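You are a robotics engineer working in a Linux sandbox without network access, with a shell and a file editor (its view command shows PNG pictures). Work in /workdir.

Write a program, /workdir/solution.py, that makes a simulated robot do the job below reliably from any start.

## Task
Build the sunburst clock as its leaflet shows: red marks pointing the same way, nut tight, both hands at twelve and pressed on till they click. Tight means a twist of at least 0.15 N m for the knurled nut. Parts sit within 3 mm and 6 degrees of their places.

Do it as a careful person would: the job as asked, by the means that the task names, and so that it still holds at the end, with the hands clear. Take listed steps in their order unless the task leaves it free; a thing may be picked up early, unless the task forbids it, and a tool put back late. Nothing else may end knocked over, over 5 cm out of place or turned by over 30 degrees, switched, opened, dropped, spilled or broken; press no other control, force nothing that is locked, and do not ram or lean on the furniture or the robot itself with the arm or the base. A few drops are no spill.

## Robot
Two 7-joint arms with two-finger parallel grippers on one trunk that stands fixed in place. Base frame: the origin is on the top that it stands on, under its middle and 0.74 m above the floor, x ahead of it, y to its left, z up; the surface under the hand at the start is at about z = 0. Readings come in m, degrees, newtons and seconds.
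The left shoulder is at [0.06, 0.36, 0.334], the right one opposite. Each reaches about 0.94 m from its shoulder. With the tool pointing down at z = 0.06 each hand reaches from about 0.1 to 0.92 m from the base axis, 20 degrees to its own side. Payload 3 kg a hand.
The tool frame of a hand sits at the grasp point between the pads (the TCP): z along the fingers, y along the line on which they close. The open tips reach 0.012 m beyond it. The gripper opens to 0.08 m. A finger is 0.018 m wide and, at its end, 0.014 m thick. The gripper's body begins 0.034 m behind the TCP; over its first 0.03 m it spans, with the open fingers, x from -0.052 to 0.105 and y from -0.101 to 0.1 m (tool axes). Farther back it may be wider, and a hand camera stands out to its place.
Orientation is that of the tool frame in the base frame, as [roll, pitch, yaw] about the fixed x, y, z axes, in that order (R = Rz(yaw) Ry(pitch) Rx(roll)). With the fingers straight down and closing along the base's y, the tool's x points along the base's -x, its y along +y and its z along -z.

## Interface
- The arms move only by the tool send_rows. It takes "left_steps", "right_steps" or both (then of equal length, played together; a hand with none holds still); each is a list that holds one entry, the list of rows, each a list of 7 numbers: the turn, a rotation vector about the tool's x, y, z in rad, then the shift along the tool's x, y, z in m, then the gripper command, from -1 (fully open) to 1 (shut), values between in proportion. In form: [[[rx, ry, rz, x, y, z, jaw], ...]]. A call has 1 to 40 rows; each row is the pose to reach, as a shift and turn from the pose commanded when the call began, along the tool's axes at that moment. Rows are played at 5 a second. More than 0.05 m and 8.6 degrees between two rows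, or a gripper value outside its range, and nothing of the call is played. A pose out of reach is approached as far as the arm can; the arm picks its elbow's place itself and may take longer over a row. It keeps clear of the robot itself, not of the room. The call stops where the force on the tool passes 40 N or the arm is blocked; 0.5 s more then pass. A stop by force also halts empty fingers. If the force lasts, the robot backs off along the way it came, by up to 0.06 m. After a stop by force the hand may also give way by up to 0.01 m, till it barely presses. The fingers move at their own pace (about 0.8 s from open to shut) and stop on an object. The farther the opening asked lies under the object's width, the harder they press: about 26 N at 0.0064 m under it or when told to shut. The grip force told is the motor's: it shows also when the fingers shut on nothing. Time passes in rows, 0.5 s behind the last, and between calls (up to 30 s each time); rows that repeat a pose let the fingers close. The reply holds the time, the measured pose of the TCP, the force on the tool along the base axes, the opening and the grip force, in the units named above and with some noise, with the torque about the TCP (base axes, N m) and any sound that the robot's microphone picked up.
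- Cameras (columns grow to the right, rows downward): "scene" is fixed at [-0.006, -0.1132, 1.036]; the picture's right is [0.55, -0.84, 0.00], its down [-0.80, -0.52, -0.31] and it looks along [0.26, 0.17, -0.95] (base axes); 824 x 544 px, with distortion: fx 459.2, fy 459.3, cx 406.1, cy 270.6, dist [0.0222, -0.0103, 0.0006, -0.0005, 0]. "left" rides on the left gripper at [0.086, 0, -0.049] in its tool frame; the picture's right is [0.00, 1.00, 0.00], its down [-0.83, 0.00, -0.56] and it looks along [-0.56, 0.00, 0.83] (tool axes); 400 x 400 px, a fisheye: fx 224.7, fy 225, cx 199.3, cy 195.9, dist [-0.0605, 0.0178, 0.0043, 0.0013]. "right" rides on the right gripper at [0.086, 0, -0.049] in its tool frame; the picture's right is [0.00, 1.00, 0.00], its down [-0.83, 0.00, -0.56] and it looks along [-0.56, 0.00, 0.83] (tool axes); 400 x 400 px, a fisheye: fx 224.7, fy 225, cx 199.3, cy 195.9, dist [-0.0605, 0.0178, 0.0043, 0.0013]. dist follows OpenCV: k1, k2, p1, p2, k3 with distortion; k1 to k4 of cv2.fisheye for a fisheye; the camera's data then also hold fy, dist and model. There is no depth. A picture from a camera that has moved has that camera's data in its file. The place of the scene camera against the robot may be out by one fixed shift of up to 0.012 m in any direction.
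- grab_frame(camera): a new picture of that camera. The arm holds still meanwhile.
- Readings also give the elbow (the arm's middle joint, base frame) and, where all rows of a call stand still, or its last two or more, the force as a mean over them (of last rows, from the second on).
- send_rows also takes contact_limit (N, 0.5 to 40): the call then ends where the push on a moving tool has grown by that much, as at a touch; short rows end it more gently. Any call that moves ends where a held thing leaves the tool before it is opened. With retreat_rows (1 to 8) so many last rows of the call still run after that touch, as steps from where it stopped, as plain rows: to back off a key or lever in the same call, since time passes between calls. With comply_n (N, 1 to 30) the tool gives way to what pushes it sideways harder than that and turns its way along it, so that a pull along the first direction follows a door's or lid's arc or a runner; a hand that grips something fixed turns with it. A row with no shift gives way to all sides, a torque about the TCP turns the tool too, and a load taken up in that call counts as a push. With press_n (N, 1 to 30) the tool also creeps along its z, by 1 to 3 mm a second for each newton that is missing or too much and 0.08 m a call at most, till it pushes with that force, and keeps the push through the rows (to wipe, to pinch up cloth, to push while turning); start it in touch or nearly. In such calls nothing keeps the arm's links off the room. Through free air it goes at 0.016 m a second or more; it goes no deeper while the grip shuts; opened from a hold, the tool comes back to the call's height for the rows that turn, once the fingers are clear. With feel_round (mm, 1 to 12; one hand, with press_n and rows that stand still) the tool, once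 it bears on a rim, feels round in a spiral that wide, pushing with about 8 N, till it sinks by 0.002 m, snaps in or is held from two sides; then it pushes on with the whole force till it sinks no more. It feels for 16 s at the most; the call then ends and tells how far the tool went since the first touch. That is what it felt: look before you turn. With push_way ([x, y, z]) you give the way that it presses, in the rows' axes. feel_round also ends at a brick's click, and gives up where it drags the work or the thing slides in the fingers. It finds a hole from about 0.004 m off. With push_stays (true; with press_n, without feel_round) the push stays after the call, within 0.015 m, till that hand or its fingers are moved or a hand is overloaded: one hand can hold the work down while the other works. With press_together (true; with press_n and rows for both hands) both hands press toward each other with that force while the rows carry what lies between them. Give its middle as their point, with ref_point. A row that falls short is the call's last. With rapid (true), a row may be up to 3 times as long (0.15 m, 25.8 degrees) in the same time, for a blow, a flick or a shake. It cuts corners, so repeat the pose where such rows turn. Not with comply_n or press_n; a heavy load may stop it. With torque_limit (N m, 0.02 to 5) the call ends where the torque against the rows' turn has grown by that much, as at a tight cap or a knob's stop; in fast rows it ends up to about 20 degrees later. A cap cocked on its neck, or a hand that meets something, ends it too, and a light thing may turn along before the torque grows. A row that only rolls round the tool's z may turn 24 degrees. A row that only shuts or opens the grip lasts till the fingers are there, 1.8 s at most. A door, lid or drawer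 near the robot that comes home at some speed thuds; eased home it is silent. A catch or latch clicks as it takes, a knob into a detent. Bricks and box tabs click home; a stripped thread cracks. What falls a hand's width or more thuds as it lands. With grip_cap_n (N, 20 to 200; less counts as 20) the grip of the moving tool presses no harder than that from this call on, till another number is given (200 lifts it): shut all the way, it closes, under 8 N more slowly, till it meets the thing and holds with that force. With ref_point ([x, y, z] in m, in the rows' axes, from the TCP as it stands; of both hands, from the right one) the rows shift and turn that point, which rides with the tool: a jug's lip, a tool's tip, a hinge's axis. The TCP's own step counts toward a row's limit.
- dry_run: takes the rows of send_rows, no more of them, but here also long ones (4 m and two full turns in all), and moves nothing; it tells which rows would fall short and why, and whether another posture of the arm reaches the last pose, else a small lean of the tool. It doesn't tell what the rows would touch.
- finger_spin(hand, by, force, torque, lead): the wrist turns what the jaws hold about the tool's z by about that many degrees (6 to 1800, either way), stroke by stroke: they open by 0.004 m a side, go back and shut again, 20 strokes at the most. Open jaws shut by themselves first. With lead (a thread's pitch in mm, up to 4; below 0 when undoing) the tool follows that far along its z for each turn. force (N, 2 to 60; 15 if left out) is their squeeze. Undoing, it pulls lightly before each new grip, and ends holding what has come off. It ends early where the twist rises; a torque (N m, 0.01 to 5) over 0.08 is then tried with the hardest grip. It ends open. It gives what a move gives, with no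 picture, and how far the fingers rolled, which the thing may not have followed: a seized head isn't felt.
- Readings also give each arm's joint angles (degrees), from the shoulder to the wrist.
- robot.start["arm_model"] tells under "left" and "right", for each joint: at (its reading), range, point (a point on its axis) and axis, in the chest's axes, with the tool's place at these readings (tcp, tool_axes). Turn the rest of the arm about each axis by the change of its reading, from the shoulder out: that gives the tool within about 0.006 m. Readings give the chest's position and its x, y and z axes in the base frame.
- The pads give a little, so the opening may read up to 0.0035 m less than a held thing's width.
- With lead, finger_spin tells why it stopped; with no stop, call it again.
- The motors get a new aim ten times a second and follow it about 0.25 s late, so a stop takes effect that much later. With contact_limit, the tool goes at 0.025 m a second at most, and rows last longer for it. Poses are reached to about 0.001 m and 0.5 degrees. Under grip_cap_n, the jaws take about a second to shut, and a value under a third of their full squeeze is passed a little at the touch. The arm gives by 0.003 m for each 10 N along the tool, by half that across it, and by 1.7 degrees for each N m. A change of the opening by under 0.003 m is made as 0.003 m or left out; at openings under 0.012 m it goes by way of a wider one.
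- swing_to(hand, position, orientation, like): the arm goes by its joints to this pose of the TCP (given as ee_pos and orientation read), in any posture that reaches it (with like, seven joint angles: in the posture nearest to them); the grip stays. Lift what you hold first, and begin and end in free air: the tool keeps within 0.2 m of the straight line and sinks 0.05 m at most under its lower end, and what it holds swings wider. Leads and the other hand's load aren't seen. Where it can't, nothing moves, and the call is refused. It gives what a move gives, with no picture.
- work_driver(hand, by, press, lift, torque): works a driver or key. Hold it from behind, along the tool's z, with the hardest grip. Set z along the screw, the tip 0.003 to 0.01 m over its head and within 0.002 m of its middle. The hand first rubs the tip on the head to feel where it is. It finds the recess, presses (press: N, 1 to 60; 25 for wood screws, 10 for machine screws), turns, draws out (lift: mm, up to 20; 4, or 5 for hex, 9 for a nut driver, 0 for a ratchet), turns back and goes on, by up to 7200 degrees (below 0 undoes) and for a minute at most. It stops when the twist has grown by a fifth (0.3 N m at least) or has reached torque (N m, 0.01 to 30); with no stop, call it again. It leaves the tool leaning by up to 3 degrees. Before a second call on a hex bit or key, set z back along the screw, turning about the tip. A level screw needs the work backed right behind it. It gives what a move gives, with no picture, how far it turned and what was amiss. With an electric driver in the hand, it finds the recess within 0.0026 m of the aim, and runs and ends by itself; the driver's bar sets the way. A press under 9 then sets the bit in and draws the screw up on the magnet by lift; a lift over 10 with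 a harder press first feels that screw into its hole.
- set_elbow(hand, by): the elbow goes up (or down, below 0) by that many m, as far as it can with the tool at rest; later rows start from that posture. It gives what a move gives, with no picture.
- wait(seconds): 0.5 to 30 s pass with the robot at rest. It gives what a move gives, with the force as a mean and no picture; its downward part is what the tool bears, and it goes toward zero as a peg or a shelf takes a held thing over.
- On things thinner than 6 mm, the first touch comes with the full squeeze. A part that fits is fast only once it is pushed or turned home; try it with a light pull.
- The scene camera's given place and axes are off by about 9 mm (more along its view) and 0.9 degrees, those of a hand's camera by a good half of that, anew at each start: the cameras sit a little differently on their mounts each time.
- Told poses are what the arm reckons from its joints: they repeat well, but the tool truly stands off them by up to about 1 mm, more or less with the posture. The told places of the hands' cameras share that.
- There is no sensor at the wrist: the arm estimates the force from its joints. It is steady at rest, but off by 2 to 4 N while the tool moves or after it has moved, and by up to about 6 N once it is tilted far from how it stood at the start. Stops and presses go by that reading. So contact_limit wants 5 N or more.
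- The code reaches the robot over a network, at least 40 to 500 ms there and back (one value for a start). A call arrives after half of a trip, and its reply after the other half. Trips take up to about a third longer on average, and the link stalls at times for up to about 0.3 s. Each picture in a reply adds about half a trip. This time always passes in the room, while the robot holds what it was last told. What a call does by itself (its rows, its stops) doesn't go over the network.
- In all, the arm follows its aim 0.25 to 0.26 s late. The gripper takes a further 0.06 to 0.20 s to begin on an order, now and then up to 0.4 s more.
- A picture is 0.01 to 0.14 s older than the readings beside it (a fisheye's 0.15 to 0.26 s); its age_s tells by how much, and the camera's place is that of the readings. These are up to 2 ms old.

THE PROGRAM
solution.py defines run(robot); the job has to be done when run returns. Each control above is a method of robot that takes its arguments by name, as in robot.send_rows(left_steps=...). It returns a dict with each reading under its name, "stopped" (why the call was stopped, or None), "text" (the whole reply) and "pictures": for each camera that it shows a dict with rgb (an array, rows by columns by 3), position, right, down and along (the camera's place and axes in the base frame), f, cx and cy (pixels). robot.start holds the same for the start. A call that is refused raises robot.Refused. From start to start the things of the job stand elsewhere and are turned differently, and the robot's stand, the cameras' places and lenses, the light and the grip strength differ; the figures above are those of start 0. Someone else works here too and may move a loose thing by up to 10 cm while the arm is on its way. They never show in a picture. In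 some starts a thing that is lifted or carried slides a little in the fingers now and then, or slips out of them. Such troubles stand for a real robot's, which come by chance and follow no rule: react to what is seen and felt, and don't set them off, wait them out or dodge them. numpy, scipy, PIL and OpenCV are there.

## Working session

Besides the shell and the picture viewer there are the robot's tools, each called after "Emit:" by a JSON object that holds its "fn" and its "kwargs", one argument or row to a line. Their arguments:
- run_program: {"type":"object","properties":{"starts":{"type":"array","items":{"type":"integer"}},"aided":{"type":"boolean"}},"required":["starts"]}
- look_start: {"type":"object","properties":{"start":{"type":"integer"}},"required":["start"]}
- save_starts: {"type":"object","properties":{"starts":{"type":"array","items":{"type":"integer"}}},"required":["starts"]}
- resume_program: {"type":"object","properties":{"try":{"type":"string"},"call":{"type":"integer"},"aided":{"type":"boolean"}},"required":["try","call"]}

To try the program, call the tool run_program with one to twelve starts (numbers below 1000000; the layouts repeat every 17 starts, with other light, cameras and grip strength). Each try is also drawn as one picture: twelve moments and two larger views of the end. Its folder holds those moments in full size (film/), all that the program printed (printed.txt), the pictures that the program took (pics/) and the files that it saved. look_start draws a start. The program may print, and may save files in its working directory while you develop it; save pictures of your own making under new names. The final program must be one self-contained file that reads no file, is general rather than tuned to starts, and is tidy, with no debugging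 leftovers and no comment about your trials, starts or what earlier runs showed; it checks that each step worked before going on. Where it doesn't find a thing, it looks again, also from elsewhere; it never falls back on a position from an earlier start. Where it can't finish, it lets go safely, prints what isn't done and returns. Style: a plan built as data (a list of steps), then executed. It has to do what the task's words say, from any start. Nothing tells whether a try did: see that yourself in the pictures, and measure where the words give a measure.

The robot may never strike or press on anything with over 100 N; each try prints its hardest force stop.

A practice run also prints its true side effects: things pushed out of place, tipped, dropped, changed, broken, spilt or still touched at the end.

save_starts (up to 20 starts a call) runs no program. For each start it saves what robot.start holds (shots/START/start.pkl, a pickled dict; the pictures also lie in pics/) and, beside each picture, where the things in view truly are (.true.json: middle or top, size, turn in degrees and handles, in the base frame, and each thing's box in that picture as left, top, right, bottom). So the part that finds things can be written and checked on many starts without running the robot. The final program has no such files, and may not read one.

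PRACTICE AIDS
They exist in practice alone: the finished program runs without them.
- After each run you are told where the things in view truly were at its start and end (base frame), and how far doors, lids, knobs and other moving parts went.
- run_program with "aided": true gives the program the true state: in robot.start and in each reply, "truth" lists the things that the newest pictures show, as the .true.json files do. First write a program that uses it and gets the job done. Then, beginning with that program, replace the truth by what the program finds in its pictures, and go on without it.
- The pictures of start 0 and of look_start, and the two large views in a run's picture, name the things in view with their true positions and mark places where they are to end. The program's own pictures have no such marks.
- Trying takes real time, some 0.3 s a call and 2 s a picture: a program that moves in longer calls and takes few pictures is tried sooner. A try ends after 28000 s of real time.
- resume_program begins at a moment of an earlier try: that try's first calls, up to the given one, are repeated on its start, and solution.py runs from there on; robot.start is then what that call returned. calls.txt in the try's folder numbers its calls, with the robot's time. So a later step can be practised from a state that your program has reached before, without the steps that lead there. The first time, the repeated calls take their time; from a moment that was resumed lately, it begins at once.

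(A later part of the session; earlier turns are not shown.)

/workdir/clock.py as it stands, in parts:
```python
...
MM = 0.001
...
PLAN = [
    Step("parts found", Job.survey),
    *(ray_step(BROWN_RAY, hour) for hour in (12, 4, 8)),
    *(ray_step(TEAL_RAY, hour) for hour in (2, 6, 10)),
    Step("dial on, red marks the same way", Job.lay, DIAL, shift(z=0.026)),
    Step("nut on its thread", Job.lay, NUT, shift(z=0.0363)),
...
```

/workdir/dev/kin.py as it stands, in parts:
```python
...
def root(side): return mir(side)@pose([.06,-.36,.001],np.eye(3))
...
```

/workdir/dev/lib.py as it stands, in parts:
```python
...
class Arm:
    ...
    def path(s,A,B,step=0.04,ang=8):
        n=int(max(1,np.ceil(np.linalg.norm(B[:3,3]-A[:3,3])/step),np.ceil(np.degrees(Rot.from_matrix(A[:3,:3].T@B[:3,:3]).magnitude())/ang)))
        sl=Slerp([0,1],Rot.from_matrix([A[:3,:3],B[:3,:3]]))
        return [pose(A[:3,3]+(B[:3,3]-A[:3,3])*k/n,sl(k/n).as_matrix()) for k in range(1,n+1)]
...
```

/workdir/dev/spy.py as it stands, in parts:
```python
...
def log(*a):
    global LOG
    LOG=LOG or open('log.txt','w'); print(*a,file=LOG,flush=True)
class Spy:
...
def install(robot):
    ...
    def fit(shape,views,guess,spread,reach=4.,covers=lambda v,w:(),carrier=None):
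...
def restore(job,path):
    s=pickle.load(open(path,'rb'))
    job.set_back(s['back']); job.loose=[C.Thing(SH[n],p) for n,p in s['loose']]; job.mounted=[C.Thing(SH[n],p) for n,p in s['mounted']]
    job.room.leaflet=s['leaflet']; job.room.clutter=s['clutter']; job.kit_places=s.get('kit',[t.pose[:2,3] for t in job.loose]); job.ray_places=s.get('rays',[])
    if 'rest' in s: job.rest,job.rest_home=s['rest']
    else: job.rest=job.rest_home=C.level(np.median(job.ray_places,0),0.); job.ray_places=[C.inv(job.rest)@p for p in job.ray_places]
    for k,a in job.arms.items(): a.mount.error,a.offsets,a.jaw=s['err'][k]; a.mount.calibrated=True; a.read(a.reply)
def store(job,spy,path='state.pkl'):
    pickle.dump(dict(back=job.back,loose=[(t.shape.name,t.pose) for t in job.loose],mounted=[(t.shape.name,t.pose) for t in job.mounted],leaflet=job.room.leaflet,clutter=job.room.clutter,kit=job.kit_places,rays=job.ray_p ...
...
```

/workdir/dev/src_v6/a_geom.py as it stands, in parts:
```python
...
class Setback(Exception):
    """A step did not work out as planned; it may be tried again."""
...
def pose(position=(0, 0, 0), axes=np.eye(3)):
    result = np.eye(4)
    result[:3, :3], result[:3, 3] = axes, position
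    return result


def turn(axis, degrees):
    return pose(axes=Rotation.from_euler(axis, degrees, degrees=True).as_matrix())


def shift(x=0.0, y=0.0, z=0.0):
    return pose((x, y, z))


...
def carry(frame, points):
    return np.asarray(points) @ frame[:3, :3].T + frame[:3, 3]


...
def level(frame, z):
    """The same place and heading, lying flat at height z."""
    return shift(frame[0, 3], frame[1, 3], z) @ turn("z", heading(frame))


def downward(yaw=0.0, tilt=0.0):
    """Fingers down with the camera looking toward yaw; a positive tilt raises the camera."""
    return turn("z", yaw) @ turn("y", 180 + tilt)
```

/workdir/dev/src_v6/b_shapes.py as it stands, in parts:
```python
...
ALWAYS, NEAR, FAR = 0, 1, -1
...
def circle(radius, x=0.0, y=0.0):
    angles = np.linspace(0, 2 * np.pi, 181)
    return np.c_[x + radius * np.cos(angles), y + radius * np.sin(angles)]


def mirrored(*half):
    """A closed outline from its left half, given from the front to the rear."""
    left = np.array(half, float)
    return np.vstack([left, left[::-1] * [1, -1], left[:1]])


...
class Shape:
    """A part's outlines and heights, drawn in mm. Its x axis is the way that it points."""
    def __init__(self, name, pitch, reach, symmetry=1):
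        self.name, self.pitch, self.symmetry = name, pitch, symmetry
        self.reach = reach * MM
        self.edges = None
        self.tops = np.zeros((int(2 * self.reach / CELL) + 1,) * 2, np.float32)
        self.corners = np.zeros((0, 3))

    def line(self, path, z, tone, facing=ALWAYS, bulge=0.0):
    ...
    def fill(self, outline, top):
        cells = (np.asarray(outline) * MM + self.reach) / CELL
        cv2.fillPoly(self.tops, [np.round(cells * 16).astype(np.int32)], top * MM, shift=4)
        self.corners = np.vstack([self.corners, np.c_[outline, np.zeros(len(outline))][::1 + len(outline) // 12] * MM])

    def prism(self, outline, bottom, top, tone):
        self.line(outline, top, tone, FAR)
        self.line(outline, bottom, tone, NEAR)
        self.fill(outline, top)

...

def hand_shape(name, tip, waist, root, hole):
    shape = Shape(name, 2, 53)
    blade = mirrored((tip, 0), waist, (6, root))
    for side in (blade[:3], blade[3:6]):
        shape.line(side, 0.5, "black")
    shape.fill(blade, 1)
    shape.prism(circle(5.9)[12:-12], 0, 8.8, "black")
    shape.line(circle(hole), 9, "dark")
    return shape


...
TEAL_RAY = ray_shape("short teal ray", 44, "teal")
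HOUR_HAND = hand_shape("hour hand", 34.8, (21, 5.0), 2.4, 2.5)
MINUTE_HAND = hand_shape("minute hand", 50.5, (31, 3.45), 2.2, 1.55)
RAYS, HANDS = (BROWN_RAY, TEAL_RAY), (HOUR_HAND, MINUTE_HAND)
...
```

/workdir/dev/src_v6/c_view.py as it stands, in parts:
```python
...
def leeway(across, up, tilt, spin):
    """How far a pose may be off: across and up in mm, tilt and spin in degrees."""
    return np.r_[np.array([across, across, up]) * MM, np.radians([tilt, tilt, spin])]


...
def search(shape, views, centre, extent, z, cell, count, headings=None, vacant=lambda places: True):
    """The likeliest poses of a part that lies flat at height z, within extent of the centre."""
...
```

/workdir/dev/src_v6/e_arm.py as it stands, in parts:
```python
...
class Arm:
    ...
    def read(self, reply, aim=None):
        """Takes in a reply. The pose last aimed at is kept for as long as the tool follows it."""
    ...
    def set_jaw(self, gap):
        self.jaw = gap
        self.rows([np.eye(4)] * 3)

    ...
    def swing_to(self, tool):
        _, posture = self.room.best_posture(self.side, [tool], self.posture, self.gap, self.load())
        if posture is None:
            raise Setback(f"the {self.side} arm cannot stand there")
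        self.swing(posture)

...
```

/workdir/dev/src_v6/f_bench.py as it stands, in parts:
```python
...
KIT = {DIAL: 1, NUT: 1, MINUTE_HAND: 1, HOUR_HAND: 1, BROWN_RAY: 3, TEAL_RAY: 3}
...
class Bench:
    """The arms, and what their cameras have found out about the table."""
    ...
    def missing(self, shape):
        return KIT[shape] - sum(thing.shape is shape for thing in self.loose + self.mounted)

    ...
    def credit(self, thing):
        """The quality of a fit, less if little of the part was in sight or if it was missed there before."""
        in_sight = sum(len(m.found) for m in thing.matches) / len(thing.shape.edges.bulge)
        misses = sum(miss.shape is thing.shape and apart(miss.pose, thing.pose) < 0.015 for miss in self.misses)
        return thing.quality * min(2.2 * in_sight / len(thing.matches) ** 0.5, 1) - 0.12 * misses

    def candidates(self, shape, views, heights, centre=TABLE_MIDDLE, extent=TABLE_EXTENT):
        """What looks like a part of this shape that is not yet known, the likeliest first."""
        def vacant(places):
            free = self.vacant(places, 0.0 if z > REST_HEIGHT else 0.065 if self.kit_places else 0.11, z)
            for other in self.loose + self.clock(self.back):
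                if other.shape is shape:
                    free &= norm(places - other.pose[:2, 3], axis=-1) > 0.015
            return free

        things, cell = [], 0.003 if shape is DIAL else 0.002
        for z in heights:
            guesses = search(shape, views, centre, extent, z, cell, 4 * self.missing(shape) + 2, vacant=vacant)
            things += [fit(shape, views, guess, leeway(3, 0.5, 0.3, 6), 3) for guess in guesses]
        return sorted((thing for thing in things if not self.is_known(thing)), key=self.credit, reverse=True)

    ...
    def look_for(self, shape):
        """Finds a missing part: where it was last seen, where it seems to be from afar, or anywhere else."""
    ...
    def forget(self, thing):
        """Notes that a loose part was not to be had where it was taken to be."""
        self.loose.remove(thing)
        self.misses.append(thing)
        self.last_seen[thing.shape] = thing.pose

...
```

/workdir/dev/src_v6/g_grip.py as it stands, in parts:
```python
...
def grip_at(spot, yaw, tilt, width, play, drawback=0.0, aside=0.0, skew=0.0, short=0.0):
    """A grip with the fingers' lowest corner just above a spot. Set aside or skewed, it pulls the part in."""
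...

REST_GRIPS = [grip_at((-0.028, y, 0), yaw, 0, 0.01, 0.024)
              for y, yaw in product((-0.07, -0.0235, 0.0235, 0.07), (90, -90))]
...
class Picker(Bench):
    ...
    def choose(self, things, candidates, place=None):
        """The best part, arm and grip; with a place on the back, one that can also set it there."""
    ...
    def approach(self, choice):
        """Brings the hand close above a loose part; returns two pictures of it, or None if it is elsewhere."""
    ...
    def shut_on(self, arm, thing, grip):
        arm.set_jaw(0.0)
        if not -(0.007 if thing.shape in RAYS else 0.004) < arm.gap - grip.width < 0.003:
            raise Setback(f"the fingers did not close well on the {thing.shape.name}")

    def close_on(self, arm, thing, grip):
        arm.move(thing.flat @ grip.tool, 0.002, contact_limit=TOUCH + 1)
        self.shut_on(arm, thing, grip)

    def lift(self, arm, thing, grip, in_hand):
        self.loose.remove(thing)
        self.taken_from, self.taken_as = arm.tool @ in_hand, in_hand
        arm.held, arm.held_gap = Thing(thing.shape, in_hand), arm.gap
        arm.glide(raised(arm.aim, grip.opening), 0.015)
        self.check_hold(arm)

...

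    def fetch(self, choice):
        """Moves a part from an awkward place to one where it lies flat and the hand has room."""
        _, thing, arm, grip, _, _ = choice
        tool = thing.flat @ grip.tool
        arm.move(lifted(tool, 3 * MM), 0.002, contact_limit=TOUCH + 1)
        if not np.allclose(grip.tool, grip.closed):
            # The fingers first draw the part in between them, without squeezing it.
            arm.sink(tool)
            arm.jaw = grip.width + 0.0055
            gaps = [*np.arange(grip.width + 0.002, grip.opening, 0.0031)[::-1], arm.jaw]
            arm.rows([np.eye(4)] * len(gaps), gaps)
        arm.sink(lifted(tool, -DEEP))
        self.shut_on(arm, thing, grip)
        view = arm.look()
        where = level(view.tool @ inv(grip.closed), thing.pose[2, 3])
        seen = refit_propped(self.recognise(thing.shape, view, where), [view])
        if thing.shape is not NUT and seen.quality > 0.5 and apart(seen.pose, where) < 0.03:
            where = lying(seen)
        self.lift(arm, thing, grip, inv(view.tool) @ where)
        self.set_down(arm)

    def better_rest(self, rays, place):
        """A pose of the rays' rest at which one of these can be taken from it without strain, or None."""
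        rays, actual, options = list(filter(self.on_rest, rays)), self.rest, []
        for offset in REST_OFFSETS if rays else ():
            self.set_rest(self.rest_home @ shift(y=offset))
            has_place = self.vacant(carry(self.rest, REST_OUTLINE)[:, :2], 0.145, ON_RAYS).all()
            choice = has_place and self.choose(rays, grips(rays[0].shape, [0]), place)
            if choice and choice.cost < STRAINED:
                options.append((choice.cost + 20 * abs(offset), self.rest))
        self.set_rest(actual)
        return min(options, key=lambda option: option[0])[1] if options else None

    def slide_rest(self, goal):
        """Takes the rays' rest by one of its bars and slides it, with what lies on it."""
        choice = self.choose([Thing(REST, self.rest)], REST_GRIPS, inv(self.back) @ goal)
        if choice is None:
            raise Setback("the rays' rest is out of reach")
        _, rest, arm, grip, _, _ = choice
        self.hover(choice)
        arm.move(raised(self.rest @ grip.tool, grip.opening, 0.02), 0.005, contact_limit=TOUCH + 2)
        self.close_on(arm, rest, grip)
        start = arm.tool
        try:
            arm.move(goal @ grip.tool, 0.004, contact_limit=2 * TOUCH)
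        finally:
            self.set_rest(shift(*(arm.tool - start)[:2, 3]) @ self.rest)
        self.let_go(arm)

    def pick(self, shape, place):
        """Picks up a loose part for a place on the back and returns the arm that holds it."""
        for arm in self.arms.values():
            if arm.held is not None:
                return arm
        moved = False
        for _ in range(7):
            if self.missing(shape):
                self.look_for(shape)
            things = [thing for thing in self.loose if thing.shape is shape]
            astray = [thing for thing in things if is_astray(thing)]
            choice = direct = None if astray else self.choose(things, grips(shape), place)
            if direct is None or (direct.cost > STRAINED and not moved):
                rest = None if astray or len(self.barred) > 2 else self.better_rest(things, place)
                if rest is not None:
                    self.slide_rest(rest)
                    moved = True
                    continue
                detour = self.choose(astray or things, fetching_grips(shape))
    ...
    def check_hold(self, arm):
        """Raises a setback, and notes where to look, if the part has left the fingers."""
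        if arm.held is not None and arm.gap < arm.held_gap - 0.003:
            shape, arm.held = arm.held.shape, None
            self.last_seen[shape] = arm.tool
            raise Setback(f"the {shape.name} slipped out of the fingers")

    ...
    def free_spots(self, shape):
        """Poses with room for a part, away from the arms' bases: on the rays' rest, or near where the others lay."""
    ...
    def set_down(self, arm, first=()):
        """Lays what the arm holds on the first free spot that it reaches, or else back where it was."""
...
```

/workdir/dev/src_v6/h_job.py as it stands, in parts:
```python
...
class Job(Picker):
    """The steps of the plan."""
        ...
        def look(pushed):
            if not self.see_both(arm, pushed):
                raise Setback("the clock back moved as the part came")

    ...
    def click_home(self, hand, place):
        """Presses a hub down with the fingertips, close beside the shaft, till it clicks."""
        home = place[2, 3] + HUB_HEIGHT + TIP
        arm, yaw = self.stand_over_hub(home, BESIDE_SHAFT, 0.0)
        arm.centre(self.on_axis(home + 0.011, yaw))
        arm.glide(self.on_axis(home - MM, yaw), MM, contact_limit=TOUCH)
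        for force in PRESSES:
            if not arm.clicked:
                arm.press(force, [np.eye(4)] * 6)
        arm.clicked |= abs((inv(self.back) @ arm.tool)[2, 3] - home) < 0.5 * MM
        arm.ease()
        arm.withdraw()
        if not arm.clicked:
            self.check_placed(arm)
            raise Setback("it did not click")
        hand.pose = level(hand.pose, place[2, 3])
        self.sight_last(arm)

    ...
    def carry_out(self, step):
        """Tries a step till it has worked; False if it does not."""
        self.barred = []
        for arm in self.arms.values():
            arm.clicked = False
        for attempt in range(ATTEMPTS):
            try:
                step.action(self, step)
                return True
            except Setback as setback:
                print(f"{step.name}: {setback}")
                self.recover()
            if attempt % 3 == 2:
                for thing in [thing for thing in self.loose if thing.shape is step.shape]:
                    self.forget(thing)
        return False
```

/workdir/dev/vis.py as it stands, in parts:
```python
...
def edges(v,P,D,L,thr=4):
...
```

```bash
cd /workdir; python - <<'E'
def sub(p,*pairs):
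    s=open(p).read()
    for old,new in pairs:
        assert s.count(old)==1,(p,old,s.count(old)); s=s.replace(old,new)
    open(p,'w').write(s)
sub('src/b_shapes.py',
('''        self.name, self.pitch, self.symmetry = name, pitch, symmetry
''','''        self.name, self.pitch, self.symmetry = name, pitch, symmetry
        # A part that may fall over has further shapes for that, its upsets.
        self.part, self.upsets = self, []
'''),
('''def hand_shape(name, tip, waist, root, hole):
    shape = Shape(name, 2, 53)
    blade = mirrored((tip, 0), waist, (6, root))
    for side in (blade[:3], blade[3:6]):
        shape.line(side, 0.5, "black")
    shape.fill(blade, 1)
    shape.prism(circle(5.9)[12:-12], 0, 8.8, "black")
    shape.line(circle(hole), 9, "dark")
    return shape
''','''def standing_hand(name, blade, hole, blade_height):
    shape = Shape(name, 2, 53)
    outline = mirrored(*blade)
    for side in (outline[:3], outline[3:6]):
        shape.line(side, blade_height, "black")
    shape.fill(outline, 1)
    shape.prism(circle(5.9)[12:-12], 0, 8.8, "black")
    shape.line(circle(hole), 9, "dark")
    return shape


def inverted_hand(name, blade, hole, tip_drop):
    """A hand that stands upside down, rocked so that its tip is so much lower than its root."""
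    shape = standing_hand(f"inverted {name}", blade, hole, 8.3)
    rocked = shift(0.006) @ turn("y", np.degrees(tip_drop / (blade[0][0] - 6))) @ shift(-0.006)
    shape.edges = shape.edges._replace(points=carry(rocked, shape.edges.points),
                                       tangents=shape.edges.tangents @ rocked[:3, :3].T)
    shape.way = 0
    return shape


def toppled_hand(name, blade, way):
    """A hand that lies on its side, with its hub to the left of its blade (way 1) or to the right (-1)."""
    shape = Shape(f"toppled {name}", 2, 53)
    x, width = np.transpose(blade)
    middle = 6 - x * (6 - width[1]) / x[1]
    up, along = circle(5.9)[np.r_[150:180, :31]].T
    for side in (1, -1):
        shape.line([(0, 4.5 * side), (0, -4.5 * side)], 6, "black", bulge=5.9)
        for rise, facing in ((1, FAR), (-1, NEAR)):
            shape.line([(-side * place, 4.5 * side) for place in along], 6 + rise * up, "black", facing)
            shape.line([(place, 0.5 * side - 4 * way) for place in x[::side]],
                       (middle + rise * width)[::side], "black", facing)
    shape.fill(mirrored((6, 4.5), (-6, 4.5)), 6)
    shape.way = way
    return shape


def hand_shape(name, blade, hole):
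    shape = standing_hand(name, blade, hole, 0.5)
    shape.upsets = [*(inverted_hand(name, blade, hole, tip_drop) for tip_drop in (0, 8)),
                    *(toppled_hand(name, blade, way) for way in (1, -1))]
    for upset in shape.upsets:
        upset.part = shape
    return shape
'''),
('''hand_shape("hour hand", 34.8, (21, 5.0), 2.4, 2.5)''','''hand_shape("hour hand", [(34.8, 0), (21, 5.0), (6, 2.4)], 2.5)'''),
('''hand_shape("minute hand", 50.5, (31, 3.45), 2.2, 1.55)''','''hand_shape("minute hand", [(50.5, 0), (31, 3.45), (6, 2.2)], 1.55)'''))
sub('src/f_bench.py',
('''        return KIT[shape] - sum(thing.shape is shape for thing in self.loose + self.mounted)''',
 '''        return KIT[shape.part] - sum(thing.shape.part is shape.part for thing in self.loose + self.mounted)'''),
('''        """What looks like a part of this shape that is not yet known, the likeliest first."""''',
 '''        """What looks like such a part, upright or not, and is not yet known; the likeliest first."""'''),
('''        for z in heights:
            guesses = search(shape, views, centre, extent, z, cell, 4 * self.missing(shape) + 2, vacant=vacant)
            things += [fit(shape, views, guess, leeway(3, 0.5, 0.3, 6), 3) for guess in guesses]
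''','''        for z, form in product(heights, [shape, *(shape.upsets if shape in self.last_seen else ())]):
            guesses = search(form, views, centre, extent, z, cell, 4 * self.missing(shape) + 2, vacant=vacant)
            things += [fit(form, views, guess, leeway(3, 0.5, 0.3, 6), 3) for guess in guesses]
'''),
('''        self.last_seen[thing.shape] = thing.pose''','''        self.last_seen[thing.shape.part] = thing.pose'''))
sub('src/g_grip.py',
('''REST_GRIPS = ''','''def turning_grips(upset):
    """The grips from which raising the camera rolls a fallen hand onto its side, or from there upright."""
    if upset.way:
        return [grip_at((0, 0.008 * upset.way, 0), yaw * upset.way, 0, 0.012, 0.008, drawback)
                for yaw, drawback in ((-90, 0), (90, 20))]
    return [grip_at((0, 0, 0), yaw, tilt, 0.012, 0.008, 15 + tilt / 2)
            for yaw, tilt in product((165, -165), (-30, -20, -10, 0))]


# The tool's pose over the spot where it lets a fallen hand roll on.
TIPPED = grip_at((0, 0, 0.004), 0, 52, 0, 0).tool
REST_GRIPS = '''),
('''    def fetch(self, choice):
        """Moves a part from an awkward place to one where it lies flat and the hand has room."""
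        _, thing, arm, grip, _, _ = choice
        tool = thing.flat @ grip.tool
''','''    def close_deeply(self, arm, thing, grip):
        """Grips a part with the fingers as low as they get."""
        tool = thing.flat @ grip.tool
'''),
('''        self.shut_on(arm, thing, grip)
        view = arm.look()
        where = level(''','''        self.shut_on(arm, thing, grip)

    def fetch(self, choice):
        """Moves a part from an awkward place to one where it lies flat and the hand has room."""
        _, thing, arm, grip, _, _ = choice
        self.close_deeply(arm, thing, grip)
        view = arm.look()
        where = level('''),
('''    def better_rest(''','''    def turn_over(self, thing):
        """Takes a hand that has fallen over and lets it go so far tipped that it rolls on toward upright."""
        _, _, arm, grip, _, _ = choice = self.insist(self.choose([thing], turning_grips(thing.shape)), thing)
        if self.approach(choice):
            self.close_deeply(arm, thing, grip)
            self.lift(arm, thing, grip, inv(TIPPED))
            self.set_down(arm)
            self.last_seen[thing.shape.part] = self.loose.pop().pose

    def insist(self, choice, thing):
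        if choice is None:
            self.forget(thing)
            raise Setback(f"the {thing.shape.name} is out of reach")
        return choice

    def better_rest('''),
('''            things = [thing for thing in self.loose if thing.shape is shape]
''','''            things = [thing for thing in self.loose if thing.shape.part is shape]
            if things[0].shape is not shape:
                self.turn_over(things[0])
                continue
'''),
('''            if choice is None:
                self.forget((astray or things)[0])
                raise Setback(f"the {shape.name} is out of reach")
            views = self.approach(choice)
''','''            views = self.approach(self.insist(choice, (astray or things)[0]))
'''),
('''            shape, arm.held = arm.held.shape, None''','''            shape, arm.held = arm.held.shape.part, None'''))
sub('src/h_job.py',
('''        arm.clicked |= abs((inv(self.back) @ arm.tool)[2, 3] - home) < 0.5 * MM
''',''),
('''if thing.shape is step.shape]:''','''if thing.shape.part is step.shape]:'''))
E
bash dev/build.sh; cat > dev/tumble.py <<'E'
"""dev only: lets the clock's hands tumble and has them picked up again"""
import sys,time,traceback; sys.path[:0]=['/workdir','/workdir/dev']
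import spy, drop, clock as C, numpy as np
def run(robot,trials=6,state=None,budget=900):
    sp=spy.install(robot); job=C.Job(sp); t0=time.time()
    rng=np.random.default_rng(int(abs(robot.start['right_ee_pos'][0]*1e4+robot.start['left_ee_pos'][1]*1e7)))
    drop.install(job,0,share=0)
    def adopt(self,things,least,f=C.Bench.adopt):
        spy.log('   adopt',[(t.shape.name,getattr(t.shape,'way',''),round(t.quality,2),round(self.credit(t),2),(t.pose[:3,3]*1e3).round().tolist()) for t in things[:4]]); return f(self,things,least)
    C.Bench.adopt=adopt
    try:
        if state: spy.restore(job,state)
        else: job.carry_out(C.PLAN[0]); spy.store(job,sp,'state0.pkl')
        for k in range(trials):
            step=C.PLAN[10+k%2]; key=step.shape.name.split()[0]
            def act(job,step):
                arm=job.pick(step.shape,step.place); arm.look()
                print('picked',[(u['name'],u['tilt']) for u in sp.truth or [] if key in u['name']],'t',sp.t)
                spot=next(job.free_spots(step.shape))
                for _ in range(30):
                    tool=C.shift(*spot[:2,3],rng.uniform(.09,.13))@C.turn('z',rng.uniform(-180,180))@C.turn('x',rng.uniform(-35,35))@C.downward(0,rng.uniform(35,58))
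                    try: arm.swing_to(tool); break
                    except C.Setback: pass
                arm.set_jaw(.03); arm.held=None; job.last_seen[step.shape]=arm.tool; spy.log('DROP',key)
                job.look_for(step.shape); print('lies as',job.loose[-1].shape.name,[(u['name'],u['tilt']) for u in sp.truth or [] if key in u['name']],'t',sp.t)
                raise StopIteration
            def back(job,step):
                arm=job.pick(step.shape,step.place); arm.look()
                print('  again',[(u['name'],u['tilt']) for u in sp.truth or [] if key in u['name']],'t',sp.t); job.set_down(arm)
            spy.log('== trial',k,key,'call',sp.n)
            try: job.carry_out(step._replace(action=act))
            except StopIteration: pass
            if job.loose[-1].shape.part is not job.loose[-1].shape and not job.carry_out(step._replace(action=back)): print('GAVE UP'); break
            if time.time()-t0>budget: break
    except Exception: traceback.print_exc(file=sys.stdout)
    sp.save()
E
cat > solution.py <<'E'
import sys; sys.path[:0]=['/workdir','/workdir/dev']; import tumble
def run(robot): tumble.run(robot,8)
E
sed -i "s/^SN=.*/SN={x.name:x for x in(BACK,DIAL,NUT,BROWN_RAY,TEAL_RAY,HOUR_HAND,MINUTE_HAND,*HOUR_HAND.upsets,*MINUTE_HAND.upsets)}/" dev/show_fits.py; python -c "import clock"
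```

```text
(no output)
```

Emit:
{"fn": "run_program", "kwargs": {
  "starts": [2,7],
  "aided": true
}}

```text
start 2: the program ran to its end; ended at 1293 s after 704 calls; force stops 1, the hardest at 40 N; side effects: none; picture: runs/061_start2/film.png
truly, at the start (base frame, m): clock back middle [0.297, 0.061, 0.028], turned -180.0 degrees; long brown ray middle [0.263, 0.316, 0.014], turned 90.0 degrees; long brown ray middle [0.356, 0.318, 0.014], turned 92.0 degrees; long brown ray middle [0.449, 0.321, 0.014], turned 94.0 degrees; short teal ray middle [0.309, 0.303, 0.014], turned 90.0 degrees; short teal ray middle [0.403, 0.305, 0.014], turned 92.0 degrees; short teal ray middle [0.497, 0.308, 0.014], turned 94.0 degrees; clock dial middle [0.482, -0.256, 0.007], turned -32.0 degrees; knurled nut middle [0.448, -0.119, 0.005], turned 104.0 degrees; short hour hand middle [0.268, -0.18, 0.005], turned -62.0 degrees; long minute hand middle [0.27, -0.303, 0.005], turned 158.0 degrees; clock leaflet middle [0.674, -0.01, 0.133], turned -90.0 degrees; ray rest middle [0.377, 0.31, 0.005], turned -88.0 degrees; medium tree tier middle [0.445, 0.585, 0.031], turned -108.0 degrees; star middle [0.29, 0.45, 0.035], turned -90.0 degrees; yellow peg light middle [0.309, 0.497, 0.025], turned -150.0 degrees
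truly, at the end (base frame, m): clock back middle [0.297, 0.061, 0.028], turned -180.0 degrees; long brown ray middle [0.263, 0.316, 0.014], turned 90.0 degrees; long brown ray middle [0.356, 0.318, 0.014], turned 92.0 degrees; long brown ray middle [0.449, 0.321, 0.014], turned 94.0 degrees; short teal ray middle [0.309, 0.303, 0.014], turned 90.0 degrees; short teal ray middle [0.403, 0.305, 0.014], turned 92.0 degrees; short teal ray middle [0.497, 0.308, 0.014], turned 94.0 degrees; clock dial middle [0.5, -0.213, 0.007], turned -31.0 degrees; knurled nut middle [0.448, -0.119, 0.005], turned 104.0 degrees; short hour hand middle [0.345, -0.276, 0.005], turned -81.0 degrees; long minute hand middle [0.418, -0.183, 0.005], turned 0.0 degrees; clock leaflet middle [0.674, -0.01, 0.133], turned -90.0 degrees; yellow peg light middle [0.309, 0.605, 0.025], turned 90.0 degrees; red peg light middle [0.271, 0.605, 0.025], turned 90.0 degrees; tree base middle [0.335, 0.75, 0.026], turned -90.0 degrees; yellow peg light middle [0.309, 0.569, 0.025], turned 130.0 degrees
picked [('short hour hand', 0)] t 128.0
lies as inverted hour hand [('short hour hand', 180)] t 154.2
  again [('short hour hand', 1)] t 288.3
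picked [('long minute hand', 0)] t 339.9
lies as toppled minute hand [('long minute hand', 90)] t 367.1
  again [('long minute hand', 0)] t 448.0
picked [('short hour hand', 1)] t 493.2
lies as inverted hour hand [('short hour hand', 180)] t 509.1
  again [('short hour hand', 0)] t 594.1
minute hand at twelve: the right arm did not get there (stopped in row 2 (right hand): the force on the tool changed by as much as was asked; the commanded pose now lies on the row's line, as far along as the tool got)
minute hand at twelve: the right arm did not get there (stopped in row 3 (right hand): the force on the tool changed by as much as was asked; the commanded pose now lies on the row's line, as far along as the tool got)
minute hand at twelve: the left arm did not get there (stopped in row 3 (left hand): the force on the tool changed by as much as was asked; the commanded pose now lies on the row's line, as far along as the tool got)
minute hand at twelve: the left arm did not get there (stopped in row 3 (left hand): the force on the tool changed by as much as was asked; the commanded pose now lies on the row's line, as far along as the tool got)
picked [('long minute hand', 0)] t 767.8
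lies as minute hand [('long minute hand', 0)] t 779.8
picked [('short hour hand', 0)] t 813.6
lies as hour hand [('short hour hand', 0)] t 830.4
minute hand at twelve: the right arm did not get there (stopped in row 2 (right hand): the force on the tool changed by as much as was asked; the commanded pose now lies on the row's line, as far along as the tool got)
minute hand at twelve: the right arm did not get there (stopped in row 3 (right hand): the force on the tool changed by as much as was asked; the commanded pose now lies on the row's line, as far along as the tool got)
minute hand at twelve: the left arm did not get there (stopped in row 3 (left hand): the force on the tool changed by as much as was asked; the commanded pose now lies on the row's line, as far along as the tool got)
picked [('long minute hand', 0)] t 1025.4
lies as toppled minute hand [('long minute hand', 90)] t 1149.6
minute hand at twelve: the toppled minute hand is out of reach
  again [('long minute hand', 0)] t 1279.6

start 7: the program ran to its end; ended at 5024 s after 1723 calls; force stops 1, the hardest at 40 N; side effects: none; picture: runs/061_start7/film.png
truly, at the start (base frame, m): clock back middle [0.386, -0.025, 0.028], turned -87.0 degrees; long brown ray middle [0.324, 0.226, 0.014], turned 104.0 degrees; long brown ray middle [0.414, 0.252, 0.014], turned 106.0 degrees; long brown ray middle [0.504, 0.278, 0.014], turned 108.0 degrees; short teal ray middle [0.372, 0.226, 0.014], turned 104.0 degrees; short teal ray middle [0.463, 0.252, 0.014], turned 106.0 degrees; short teal ray middle [0.553, 0.278, 0.014], turned 108.0 degrees; clock dial middle [0.281, -0.414, 0.007], turned -122.0 degrees; knurled nut middle [0.212, -0.057, 0.005], turned 163.0 degrees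; short hour hand middle [0.152, -0.151, 0.005], turned 2.0 degrees; long minute hand middle [0.315, -0.24, 0.005], turned 7.0 degrees; clock leaflet middle [0.655, -0.076, 0.133], turned -91.0 degrees; ray rest middle [0.436, 0.249, 0.005], turned -74.0 degrees; star middle [0.29, 0.4, 0.035], turned -90.0 degrees; yellow peg light middle [0.309, 0.447, 0.025], turned -150.0 degrees; red peg light middle [0.271, 0.447, 0.025], turned -150.0 degrees
truly, at the end (base frame, m): clock back middle [0.414, -0.068, 0.028], turned -91.0 degrees; long brown ray middle [0.324, 0.226, 0.014], turned 104.0 degrees; long brown ray middle [0.414, 0.252, 0.014], turned 106.0 degrees; long brown ray middle [0.504, 0.278, 0.014], turned 108.0 degrees; short teal ray middle [0.372, 0.226, 0.014], turned 104.0 degrees; short teal ray middle [0.463, 0.252, 0.014], turned 106.0 degrees; short teal ray middle [0.553, 0.278, 0.014], turned 108.0 degrees; clock dial middle [0.281, -0.414, 0.007], turned -122.0 degrees; knurled nut middle [0.212, -0.057, 0.005], turned 163.0 degrees; short hour hand middle [0.303, -0.332, 0.019], turned -88.0 degrees; long minute hand middle [0.315, -0.24, 0.005], turned 7.0 degrees; clock leaflet middle [0.655, -0.076, 0.133], turned -91.0 degrees; tree base middle [0.335, 0.7, 0.026], turned -90.0 degrees; yellow peg light middle [0.309, 0.555, 0.025], turned 90.0 degrees; red peg light middle [0.271, 0.555, 0.025], turned 90.0 degrees; yellow peg light middle [0.309, 0.519, 0.025], turned 130.0 degrees
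picked [('short hour hand', 0)] t 125.3
lies as inverted hour hand [('short hour hand', 180)] t 143.8
hour hand at twelve: the inverted hour hand is out of reach
hour hand at twelve: the inverted hour hand is out of reach
hour hand at twelve: the inverted hour hand is out of reach
hour hand at twelve: the inverted hour hand is out of reach
hour hand at twelve: the hour hand is not where it was seen
hour hand at twelve: the inverted hour hand is out of reach
hour hand at twelve: the hour hand is out of reach
hour hand at twelve: the inverted hour hand is out of reach
GAVE UP
```

```bash
cd /workdir; grep -v "fit#" runs/061_start7/log.txt | cut -c1-330 | sed -n 1,70p
```

```text
   adopt [('dial', '', np.float64(0.76), np.float64(0.76), [280.0, -414.0, -0.0])]
   adopt [('nut', '', np.float64(0.74), np.float64(0.74), [212.0, -58.0, 1.0]), ('nut', '', np.float64(0.42), np.float64(0.42), [544.0, 247.0, 0.0]), ('nut', '', np.float64(0.39), np.float64(0.39), [451.0, 220.0, 0.0]), ('nut', '', np.float64(0.31), np.float64(0.31), [500.0, 248.0, 0.0])]
   adopt [('hour hand', '', np.float64(0.69), np.float64(0.69), [152.0, -165.0, 0.0]), ('hour hand', '', np.float64(0.58), np.float64(0.58), [316.0, -261.0, -0.0]), ('hour hand', '', np.float64(0.5), np.float64(0.5), [441.0, 502.0, 0.0]), ('hour hand', '', np.float64(0.49), np.float64(0.49), [152.0, -145.0, 0.0])]
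   adopt [('long brown ray', '', np.float64(0.75), np.float64(0.75), [504.0, 272.0, 10.0]), ('long brown ray', '', np.float64(0.75), np.float64(0.75), [324.0, 220.0, 10.0]), ('long brown ray', '', np.float64(0.69), np.float64(0.69), [414.0, 246.0, 10.0]), ('long brown ray', '', np.float64(0.39), np.float64(0.39), [402.0, 240.0, 
== trial 0 hour call 55
choice ('left', 'cost 1.8 drawback 0.0 yaw 0 tilt 0 x 0 open 23 parked -50.0', array([ 59.,  25.,  19., 130., -18.,  27.,   4.]), array([ 151.7 , -165.48,    0.14]))
 #61 approach l {'contact_limit': 8.0} z=30.0 F=[1.3, -1.3, -0.3] T=0.03 gap=0.0232/0.1 
 #64 feel_height l {'contact_limit': 7.0} z=16.0 F=[0.4, -0.9, 0.2] T=0.09 gap=0.0232/0.1 
 #65 feel_height l {'contact_limit': 7.0} z=16.0 F=[0.6, 0.3, 0.3] T=0.14 gap=0.0232/0.0 
 #66 feel_height l {'contact_limit': 6.0} z=12.2 F=[1.4, 0.6, 1.1] T=0.16 gap=0.0232/0.0 ['stopped in row 15 (left hand): the force on the tool changed by as much as was asked; the commanded pose now l']
 #67 feel_height l {'press_n': 4} z=12.2 F=[1.3, 1.5, 3.5] T=0.15 gap=0.0232/0.1 
 #69 close_on l {'contact_limit': 7.0} z=12.2 F=[1.4, 0.0, 0.7] T=0.07 gap=0.0232/0.0 
 #70 close_on l {'contact_limit': 7.0} z=13.5 F=[1.6, -1.0, 0.4] T=0.05 gap=0.0232/0.1 
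 #79 act l {} z=125.3 F=[-1.1, -0.1, 1.2] T=0.07 gap=0.0302/0.0 ['heard: thud']
DROP hour
   adopt [('inverted hour hand', 0, np.float64(0.8), np.float64(0.8), [240.0, -216.0, -1.0]), ('inverted hour hand', 0, np.float64(0.6), np.float64(0.6), [241.0, -218.0, -0.0]), ('hour hand', '', np.float64(0.79), np.float64(0.79), [240.0, -216.0, 1.0]), ('inverted hour hand', 0, np.float64(0.55), np.float64(0.5), [399.0, -204.0
   seek_near hour hand [ 310. -328.] [ 240.5 -215.8   -0.5] (118, 0) [([0.234, -0.204, 0.005], -152.0, 180)]
choice ('right', 'cost 7.3 drawback 4.5 yaw -15 tilt 30 x 1 open 20 parked -50.0', array([  41.,   -4.,    8.,  171.,  -40.,   38., -197.]), array([ 240.45, -215.78,   -0.54]))
 #96 approach r {'contact_limit': 8.0} z=32.4 F=[0.5, -1.4, 1.1] T=-0.04 gap=0.0203/0.0 
 #99 close_deeply r {'contact_limit': 7.0} z=19.3 F=[0.3, 0.8, 0.8] T=0.03 gap=0.0203/0.0 
 #100 close_deeply r {'contact_limit': 6.0} z=15.4 F=[0.4, -1.4, 0.9] T=0.04 gap=0.0203/0.0 ['stopped in row 10 (right hand): the force on the tool passed its limit at 40 N (the readings are from after th']
 #108 set_down r {'contact_limit': 8.0} z=23.2 F=[-1.3, -1.4, 2.0] T=-0.41 gap=0.0111/26.6 
 #109 set_down r {'contact_limit': 6.0} z=19.0 F=[-0.4, -1.9, 0.3] T=-0.47 gap=0.0111/26.0 
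   adopt [('toppled hour hand', -1, np.float64(0.36), np.float64(0.36), [399.0, -207.0, -0.0]), ('inverted hour hand', 0, np.float64(0.34), np.float64(0.34), [401.0, -176.0, 0.0]), ('inverted hour hand', 0, np.float64(0.34), np.float64(0.34), [419.0, -176.0, 0.0]), ('inverted hour hand', 0, np.float64(0.31), np.float64(0.31), [4
   adopt [('toppled hour hand', -1, np.float64(0.46), np.float64(0.46), [396.0, -207.0, -0.0]), ('toppled hour hand', 1, np.float64(0.4), np.float64(0.4), [409.0, -177.0, 0.0]), ('inverted hour hand', 0, np.float64(0.35), np.float64(0.35), [234.0, -412.0, -0.0]), ('inverted hour hand', 0, np.float64(0.35), np.float64(0.35), [328
   seek_near hour hand [ 310. -328.] False False [([0.303, -0.332, 0.019], -88.0, 90)]
   adopt [('toppled hour hand', 1, np.float64(0.3), np.float64(0.3), [464.0, 497.0, 0.0]), ('toppled hour hand', 1, np.float64(0.3), np.float64(0.3), [411.0, 531.0, 0.0]), ('inverted hour hand', 0, np.float64(0.3), np.float64(0.3), [408.0, 523.0, 0.0]), ('toppled hour hand', 1, np.float64(0.3), np.float64(0.3), [412.0, 517.0, 0.
   seek_near hour hand [460. 498.] False False [([0.303, -0.332, 0.019], -88.0, 90)]
   adopt [('inverted hour hand', 0, np.float64(0.39), np.float64(0.39), [408.0, 524.0, -0.0]), ('inverted hour hand', 0, np.float64(0.34), np.float64(0.34), [410.0, 521.0, -0.0]), ('toppled hour hand', -1, np.float64(0.33), np.float64(0.33), [493.0, 505.0, -0.0]), ('inverted hour hand', 0, np.float64(0.33), np.float64(0.33), [42
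   seek_near hour hand [459. 500.] False False [([0.303, -0.332, 0.019], -88.0, 90)]
   adopt [('toppled hour hand', -1, np.float64(0.39), np.float64(0.39), [413.0, 522.0, -0.0]), ('inverted hour hand', 0, np.float64(0.39), np.float64(0.39), [410.0, 523.0, -0.0]), ('inverted hour hand', 0, np.float64(0.35), np.float64(0.35), [412.0, 521.0, -0.0]), ('hour hand', '', np.float64(0.34), np.float64(0.34), [412.0, 522
   seek_near hour hand [441. 502.] False False [([0.303, -0.332, 0.019], -88.0, 90)]
   adopt [('inverted hour hand', 0, np.float64(0.53), np.float64(0.53), [555.0, -114.0, 28.0]), ('inverted hour hand', 0, np.float64(0.5), np.float64(0.5), [539.0, -120.0, 48.0]), ('inverted hour hand', 0, np.float64(0.48), np.float64(0.48), [556.0, -115.0, 28.0]), ('inverted hour hand', 0, np.float64(0.48), np.float64(0.48), [5
   seek_near hour hand [403. -68.] [ 555.4 -113.7   27.9] (40, 0) [([0.303, -0.332, 0.019], -88.0, 90)]
choice None
   adopt [('toppled hour hand', 1, np.float64(0.37), np.float64(0.37), [480.0, -29.0, 0.0]), ('inverted hour hand', 0, np.float64(0.35), np.float64(0.35), [412.0, 11.0, 18.0]), ('toppled hour hand', 1, np.float64(0.34), np.float64(0.34), [482.0, -113.0, 49.0]), ('toppled hour hand', -1, np.float64(0.34), np.float64(0.34), [477.0
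   adopt [('toppled hour hand', 1, np.float64(0.42), np.float64(0.42), [494.0, -39.0, 48.0]), ('inverted hour hand', 0, np.float64(0.38), np.float64(0.38), [413.0, 11.0, 18.0]), ('inverted hour hand', 0, np.float64(0.38), np.float64(0.38), [438.0, -146.0, 48.0]), ('toppled hour hand', -1, np.float64(0.37), np.float64(0.37), [472
   seek_near hour hand [ 555. -114.] False False [([0.303, -0.332, 0.019], -88.0, 90)]
   adopt [('toppled hour hand', -1, np.float64(0.34), np.float64(0.34), [493.0, 505.0, 0.0]), ('hour hand', '', np.float64(0.34), np.float64(0.34), [409.0, 523.0, -0.0]), ('inverted hour hand', 0, np.float64(0.33), np.float64(0.33), [410.0, 522.0, -0.0]), ('toppled hour hand', 1, np.float64(0.32), np.float64(0.32), [482.0, 500.0
   seek_near hour hand [459. 500.] False False [([0.303, -0.332, 0.019], -88.0, 90)]
   adopt [('toppled hour hand', -1, np.float64(0.47), np.float64(0.47), [328.0, 514.0, 0.0]), ('inverted hour hand', 0, np.float64(0.37), np.float64(0.37), [408.0, 524.0, -0.0]), ('toppled hour hand', -1, np.float64(0.31), np.float64(0.31), [493.0, 506.0, -0.0]), ('hour hand', '', np.float64(0.31), np.float64(0.31), [410.0, 522.
   seek_near hour hand [459. 498.] False False [([0.303, -0.332, 0.019], -88.0, 90)]
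   adopt [('inverted hour hand', 0, np.float64(0.4), np.float64(0.4), [413.0, 522.0, -0.0]), ('hour hand', '', np.float64(0.4), np.float64(0.4), [415.0, 521.0, -0.0]), ('inverted hour hand', 0, np.float64(0.36), np.float64(0.36), [428.0, 505.0, -0.0]), ('hour hand', '', np.float64(0.36), np.float64(0.36), [427.0, 507.0, -0.0])]
   adopt [('inverted hour hand', 0, np.float64(0.43), np.float64(0.43), [434.0, 500.0, -0.0]), ('inverted hour hand', 0, np.float64(0.42), np.float64(0.42), [435.0, 498.0, -0.0]), ('hour hand', '', np.float64(0.41), np.float64(0.41), [434.0, 500.0, -0.0]), ('hour hand', '', np.float64(0.41), np.float64(0.41), [408.0, 530.0, -0.0
   seek_near hour hand [419. 510.] False False [([0.303, -0.332, 0.019], -88.0, 90)]
   adopt [('inverted hour hand', 0, np.float64(0.52), np.float64(0.52), [539.0, -120.0, 48.0]), ('inverted hour hand', 0, np.float64(0.48), np.float64(0.48), [555.0, -115.0, 28.0]), ('hour hand', '', np.float64(0.47), np.float64(0.47), [552.0, -113.0, 38.0]), ('toppled hour hand', 1, np.float64(0.43), np.float64(0.43), [556.0, -
   seek_near hour hand [402. -68.] [ 538.7 -119.6   48.1] (40, 0) [([0.303, -0.332, 0.019], -88.0, 90)]
choice None
   adopt [('toppled hour hand', -1, np.float64(0.52), np.float64(0.44), [567.0, 24.0, 28.0]), ('toppled hour hand', -1, np.float64(0.41), np.float64(0.41), [566.0, -1.0, 38.0]), ('hour hand', '', np.float64(0.41), np.float64(0.41), [566.0, 28.0, 38.0]), ('inverted hour hand', 0, np.float64(0.39), np.float64(0.39), [411.0, 10.0, 
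   adopt [('hour hand', '', np.float64(0.41), np.float64(0.41), [416.0, 16.0, 48.0]), ('inverted hour hand', 0, np.float64(0.39), np.float64(0.39), [405.0, 25.0, 0.0]), ('toppled hour hand', -1, np.float64(0.38), np.float64(0.38), [472.0, -118.0, 18.0]), ('inverted hour hand', 0, np.float64(0.38), np.float64(0.38), [412.0, 11.0,
   seek_near hour hand [ 539. -120.] False False [([0.303, -0.332, 0.019], -88.0, 90)]
   adopt [('toppled hour hand', 1, np.float64(0.32), np.float64(0.32), [439.0, 499.0, 0.0]), ('toppled hour hand', 1, np.float64(0.32), np.float64(0.32), [485.0, 502.0, 0.0]), ('toppled hour hand', -1, np.float64(0.31), np.float64(0.31), [493.0, 505.0, 0.0]), ('hour hand', '', np.float64(0.3), np.float64(0.3), [410.0, 522.0, -0.
   seek_near hour hand [459. 500.] False False [([0.303, -0.332, 0.019], -88.0, 90)]
   adopt [('toppled hour hand', 1, np.float64(0.39), np.float64(0.39), [493.0, 504.0, -0.0]), ('inverted hour hand', 0, np.float64(0.37), np.float64(0.37), [408.0, 525.0, -0.0]), ('hour hand', '', np.float64(0.32), np.float64(0.32), [410.0, 522.0, -0.0]), ('inverted hour hand', 0, np.float64(0.32), np.float64(0.32), [410.0, 522.
   seek_near hour hand [459. 498.] False False [([0.303, -0.332, 0.019], -88.0, 90)]
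   adopt [('hour hand', '', np.float64(0.35), np.float64(0.35), [462.0, 497.0, -0.0]), ('toppled hour hand', 1, np.float64(0.34), np.float64(0.34), [487.0, 502.0, 0.0]), ('inverted hour hand', 0, np.float64(0.34), np.float64(0.34), [411.0, 522.0, -0.0]), ('inverted hour hand', 0, np.float64(0.32), np.float64(0.32), [467.0, 493.0
   seek_near hour hand [441. 502.] False False [([0.303, -0.332, 0.019], -88.0, 90)]
   adopt [('hour hand', '', np.float64(0.51), np.float64(0.51), [552.0, -113.0, 38.0]), ('inverted hour hand', 0, np.float64(0.51), np.float64(0.51), [555.0, -115.0, 28.0]), ('hour hand', '', np.float64(0.46), np.float64(0.46), [542.0, -117.0, 48.0]), ('hour hand', '', np.float64(0.46), np.float64(0.46), [554.0, -70.0, 28.0])]
   seek_near hour hand [402. -68.] [ 552.1 -112.7   37.9] (37, 0) [([0.303, -0.332, 0.019], -88.0, 90)]
choice ('right', 'cost 1.6 drawback 0.0 yaw 150 tilt 0 x 0 open 18 parked -50.0', array([ 22.,  21.,   5., 127.,  -3.,  32.,  22.]), array([ 552.1 , -112.67,   37.92]))
   adopt [('inverted hour hand', 0, np.float64(0.4), np.float64(0.4), [414.0, 11.0, 18.0]), ('inverted hour hand', 0, np.float64(0.37), np.float64(0.37), [474.0, -20.0, 18.0]), ('hour hand', '', np.float64(0.36), np.float64(0.36), [476.0, -29.0, 28.0]), ('hour hand', '', np.float64(0.36), np.float64(0.36), [414.0, 8.0, 28.0])]
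   adopt [('toppled hour hand', 1, np.float64(0.42), np.float64(0.42), [494.0, -40.0, 48.0]), ('toppled hour hand', 1, np.float64(0.39), np.float64(0.39), [472.0, -118.0, 18.0]), ('inverted hour hand', 0, np.float64(0.38), np.float64(0.38), [443.0, -144.0, 48.0]), ('toppled hour hand', -1, np.float64(0.37), np.float64(0.37), [47
   seek_near hour hand [ 552. -113.] False False [([0.303, -0.332, 0.019], -88.0, 90)]
   adopt [('inverted hour hand', 0, np.float64(0.37), np.float64(0.37), [408.0, 525.0, -0.0]), ('inverted hour hand', 0, np.float64(0.36), np.float64(0.36), [409.0, 524.0, -0.0]), ('toppled hour hand', 1, np.float64(0.33), np.float64(0.33), [464.0, 497.0, 0.0]), ('inverted hour hand', 0, np.float64(0.33), np.float64(0.33), [407.
   seek_near hour hand [460. 498.] False False [([0.303, -0.332, 0.019], -88.0, 90)]
   adopt [('inverted hour hand', 0, np.float64(0.35), np.float64(0.35), [410.0, 521.0, -0.0]), ('toppled hour hand', 1, np.float64(0.33), np.float64(0.33), [493.0, 504.0, 0.0]), ('hour hand', '', np.float64(0.33), np.float64(0.33), [411.0, 522.0, -0.0]), ('toppled hour hand', 1, np.float64(0.31), np.float64(0.31), [465.0, 497.0,
   seek_near hour hand [458. 500.] False False [([0.303, -0.332, 0.019], -88.0, 90)]
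   adopt [('inverted hour hand', 0, np.float64(0.34), np.float64(0.34), [467.0, 510.0, -0.0]), ('inverted hour hand', 0, np.float64(0.34), np.float64(0.34), [462.0, 496.0, -0.0]), ('inverted hour hand', 0, np.float64(0.33), np.float64(0.33), [466.0, 510.0, 0.0]), ('toppled hour hand', -1, np.float64(0.32), np.float64(0.32), [418
   seek_near hour hand [491. 509.] False False [([0.303, -0.332, 0.019], -88.0, 90)]
   adopt [('inverted hour hand', 0, np.float64(0.53), np.float64(0.53), [555.0, -115.0, 28.0]), ('toppled hour hand', 1, np.float64(0.47), np.float64(0.47), [557.0, -76.0, 38.0]), ('inverted hour hand', 0, np.float64(0.42), np.float64(0.42), [551.0, -72.0, 28.0]), ('inverted hour hand', 0, np.float64(0.54), np.float64(0.42), [53
```

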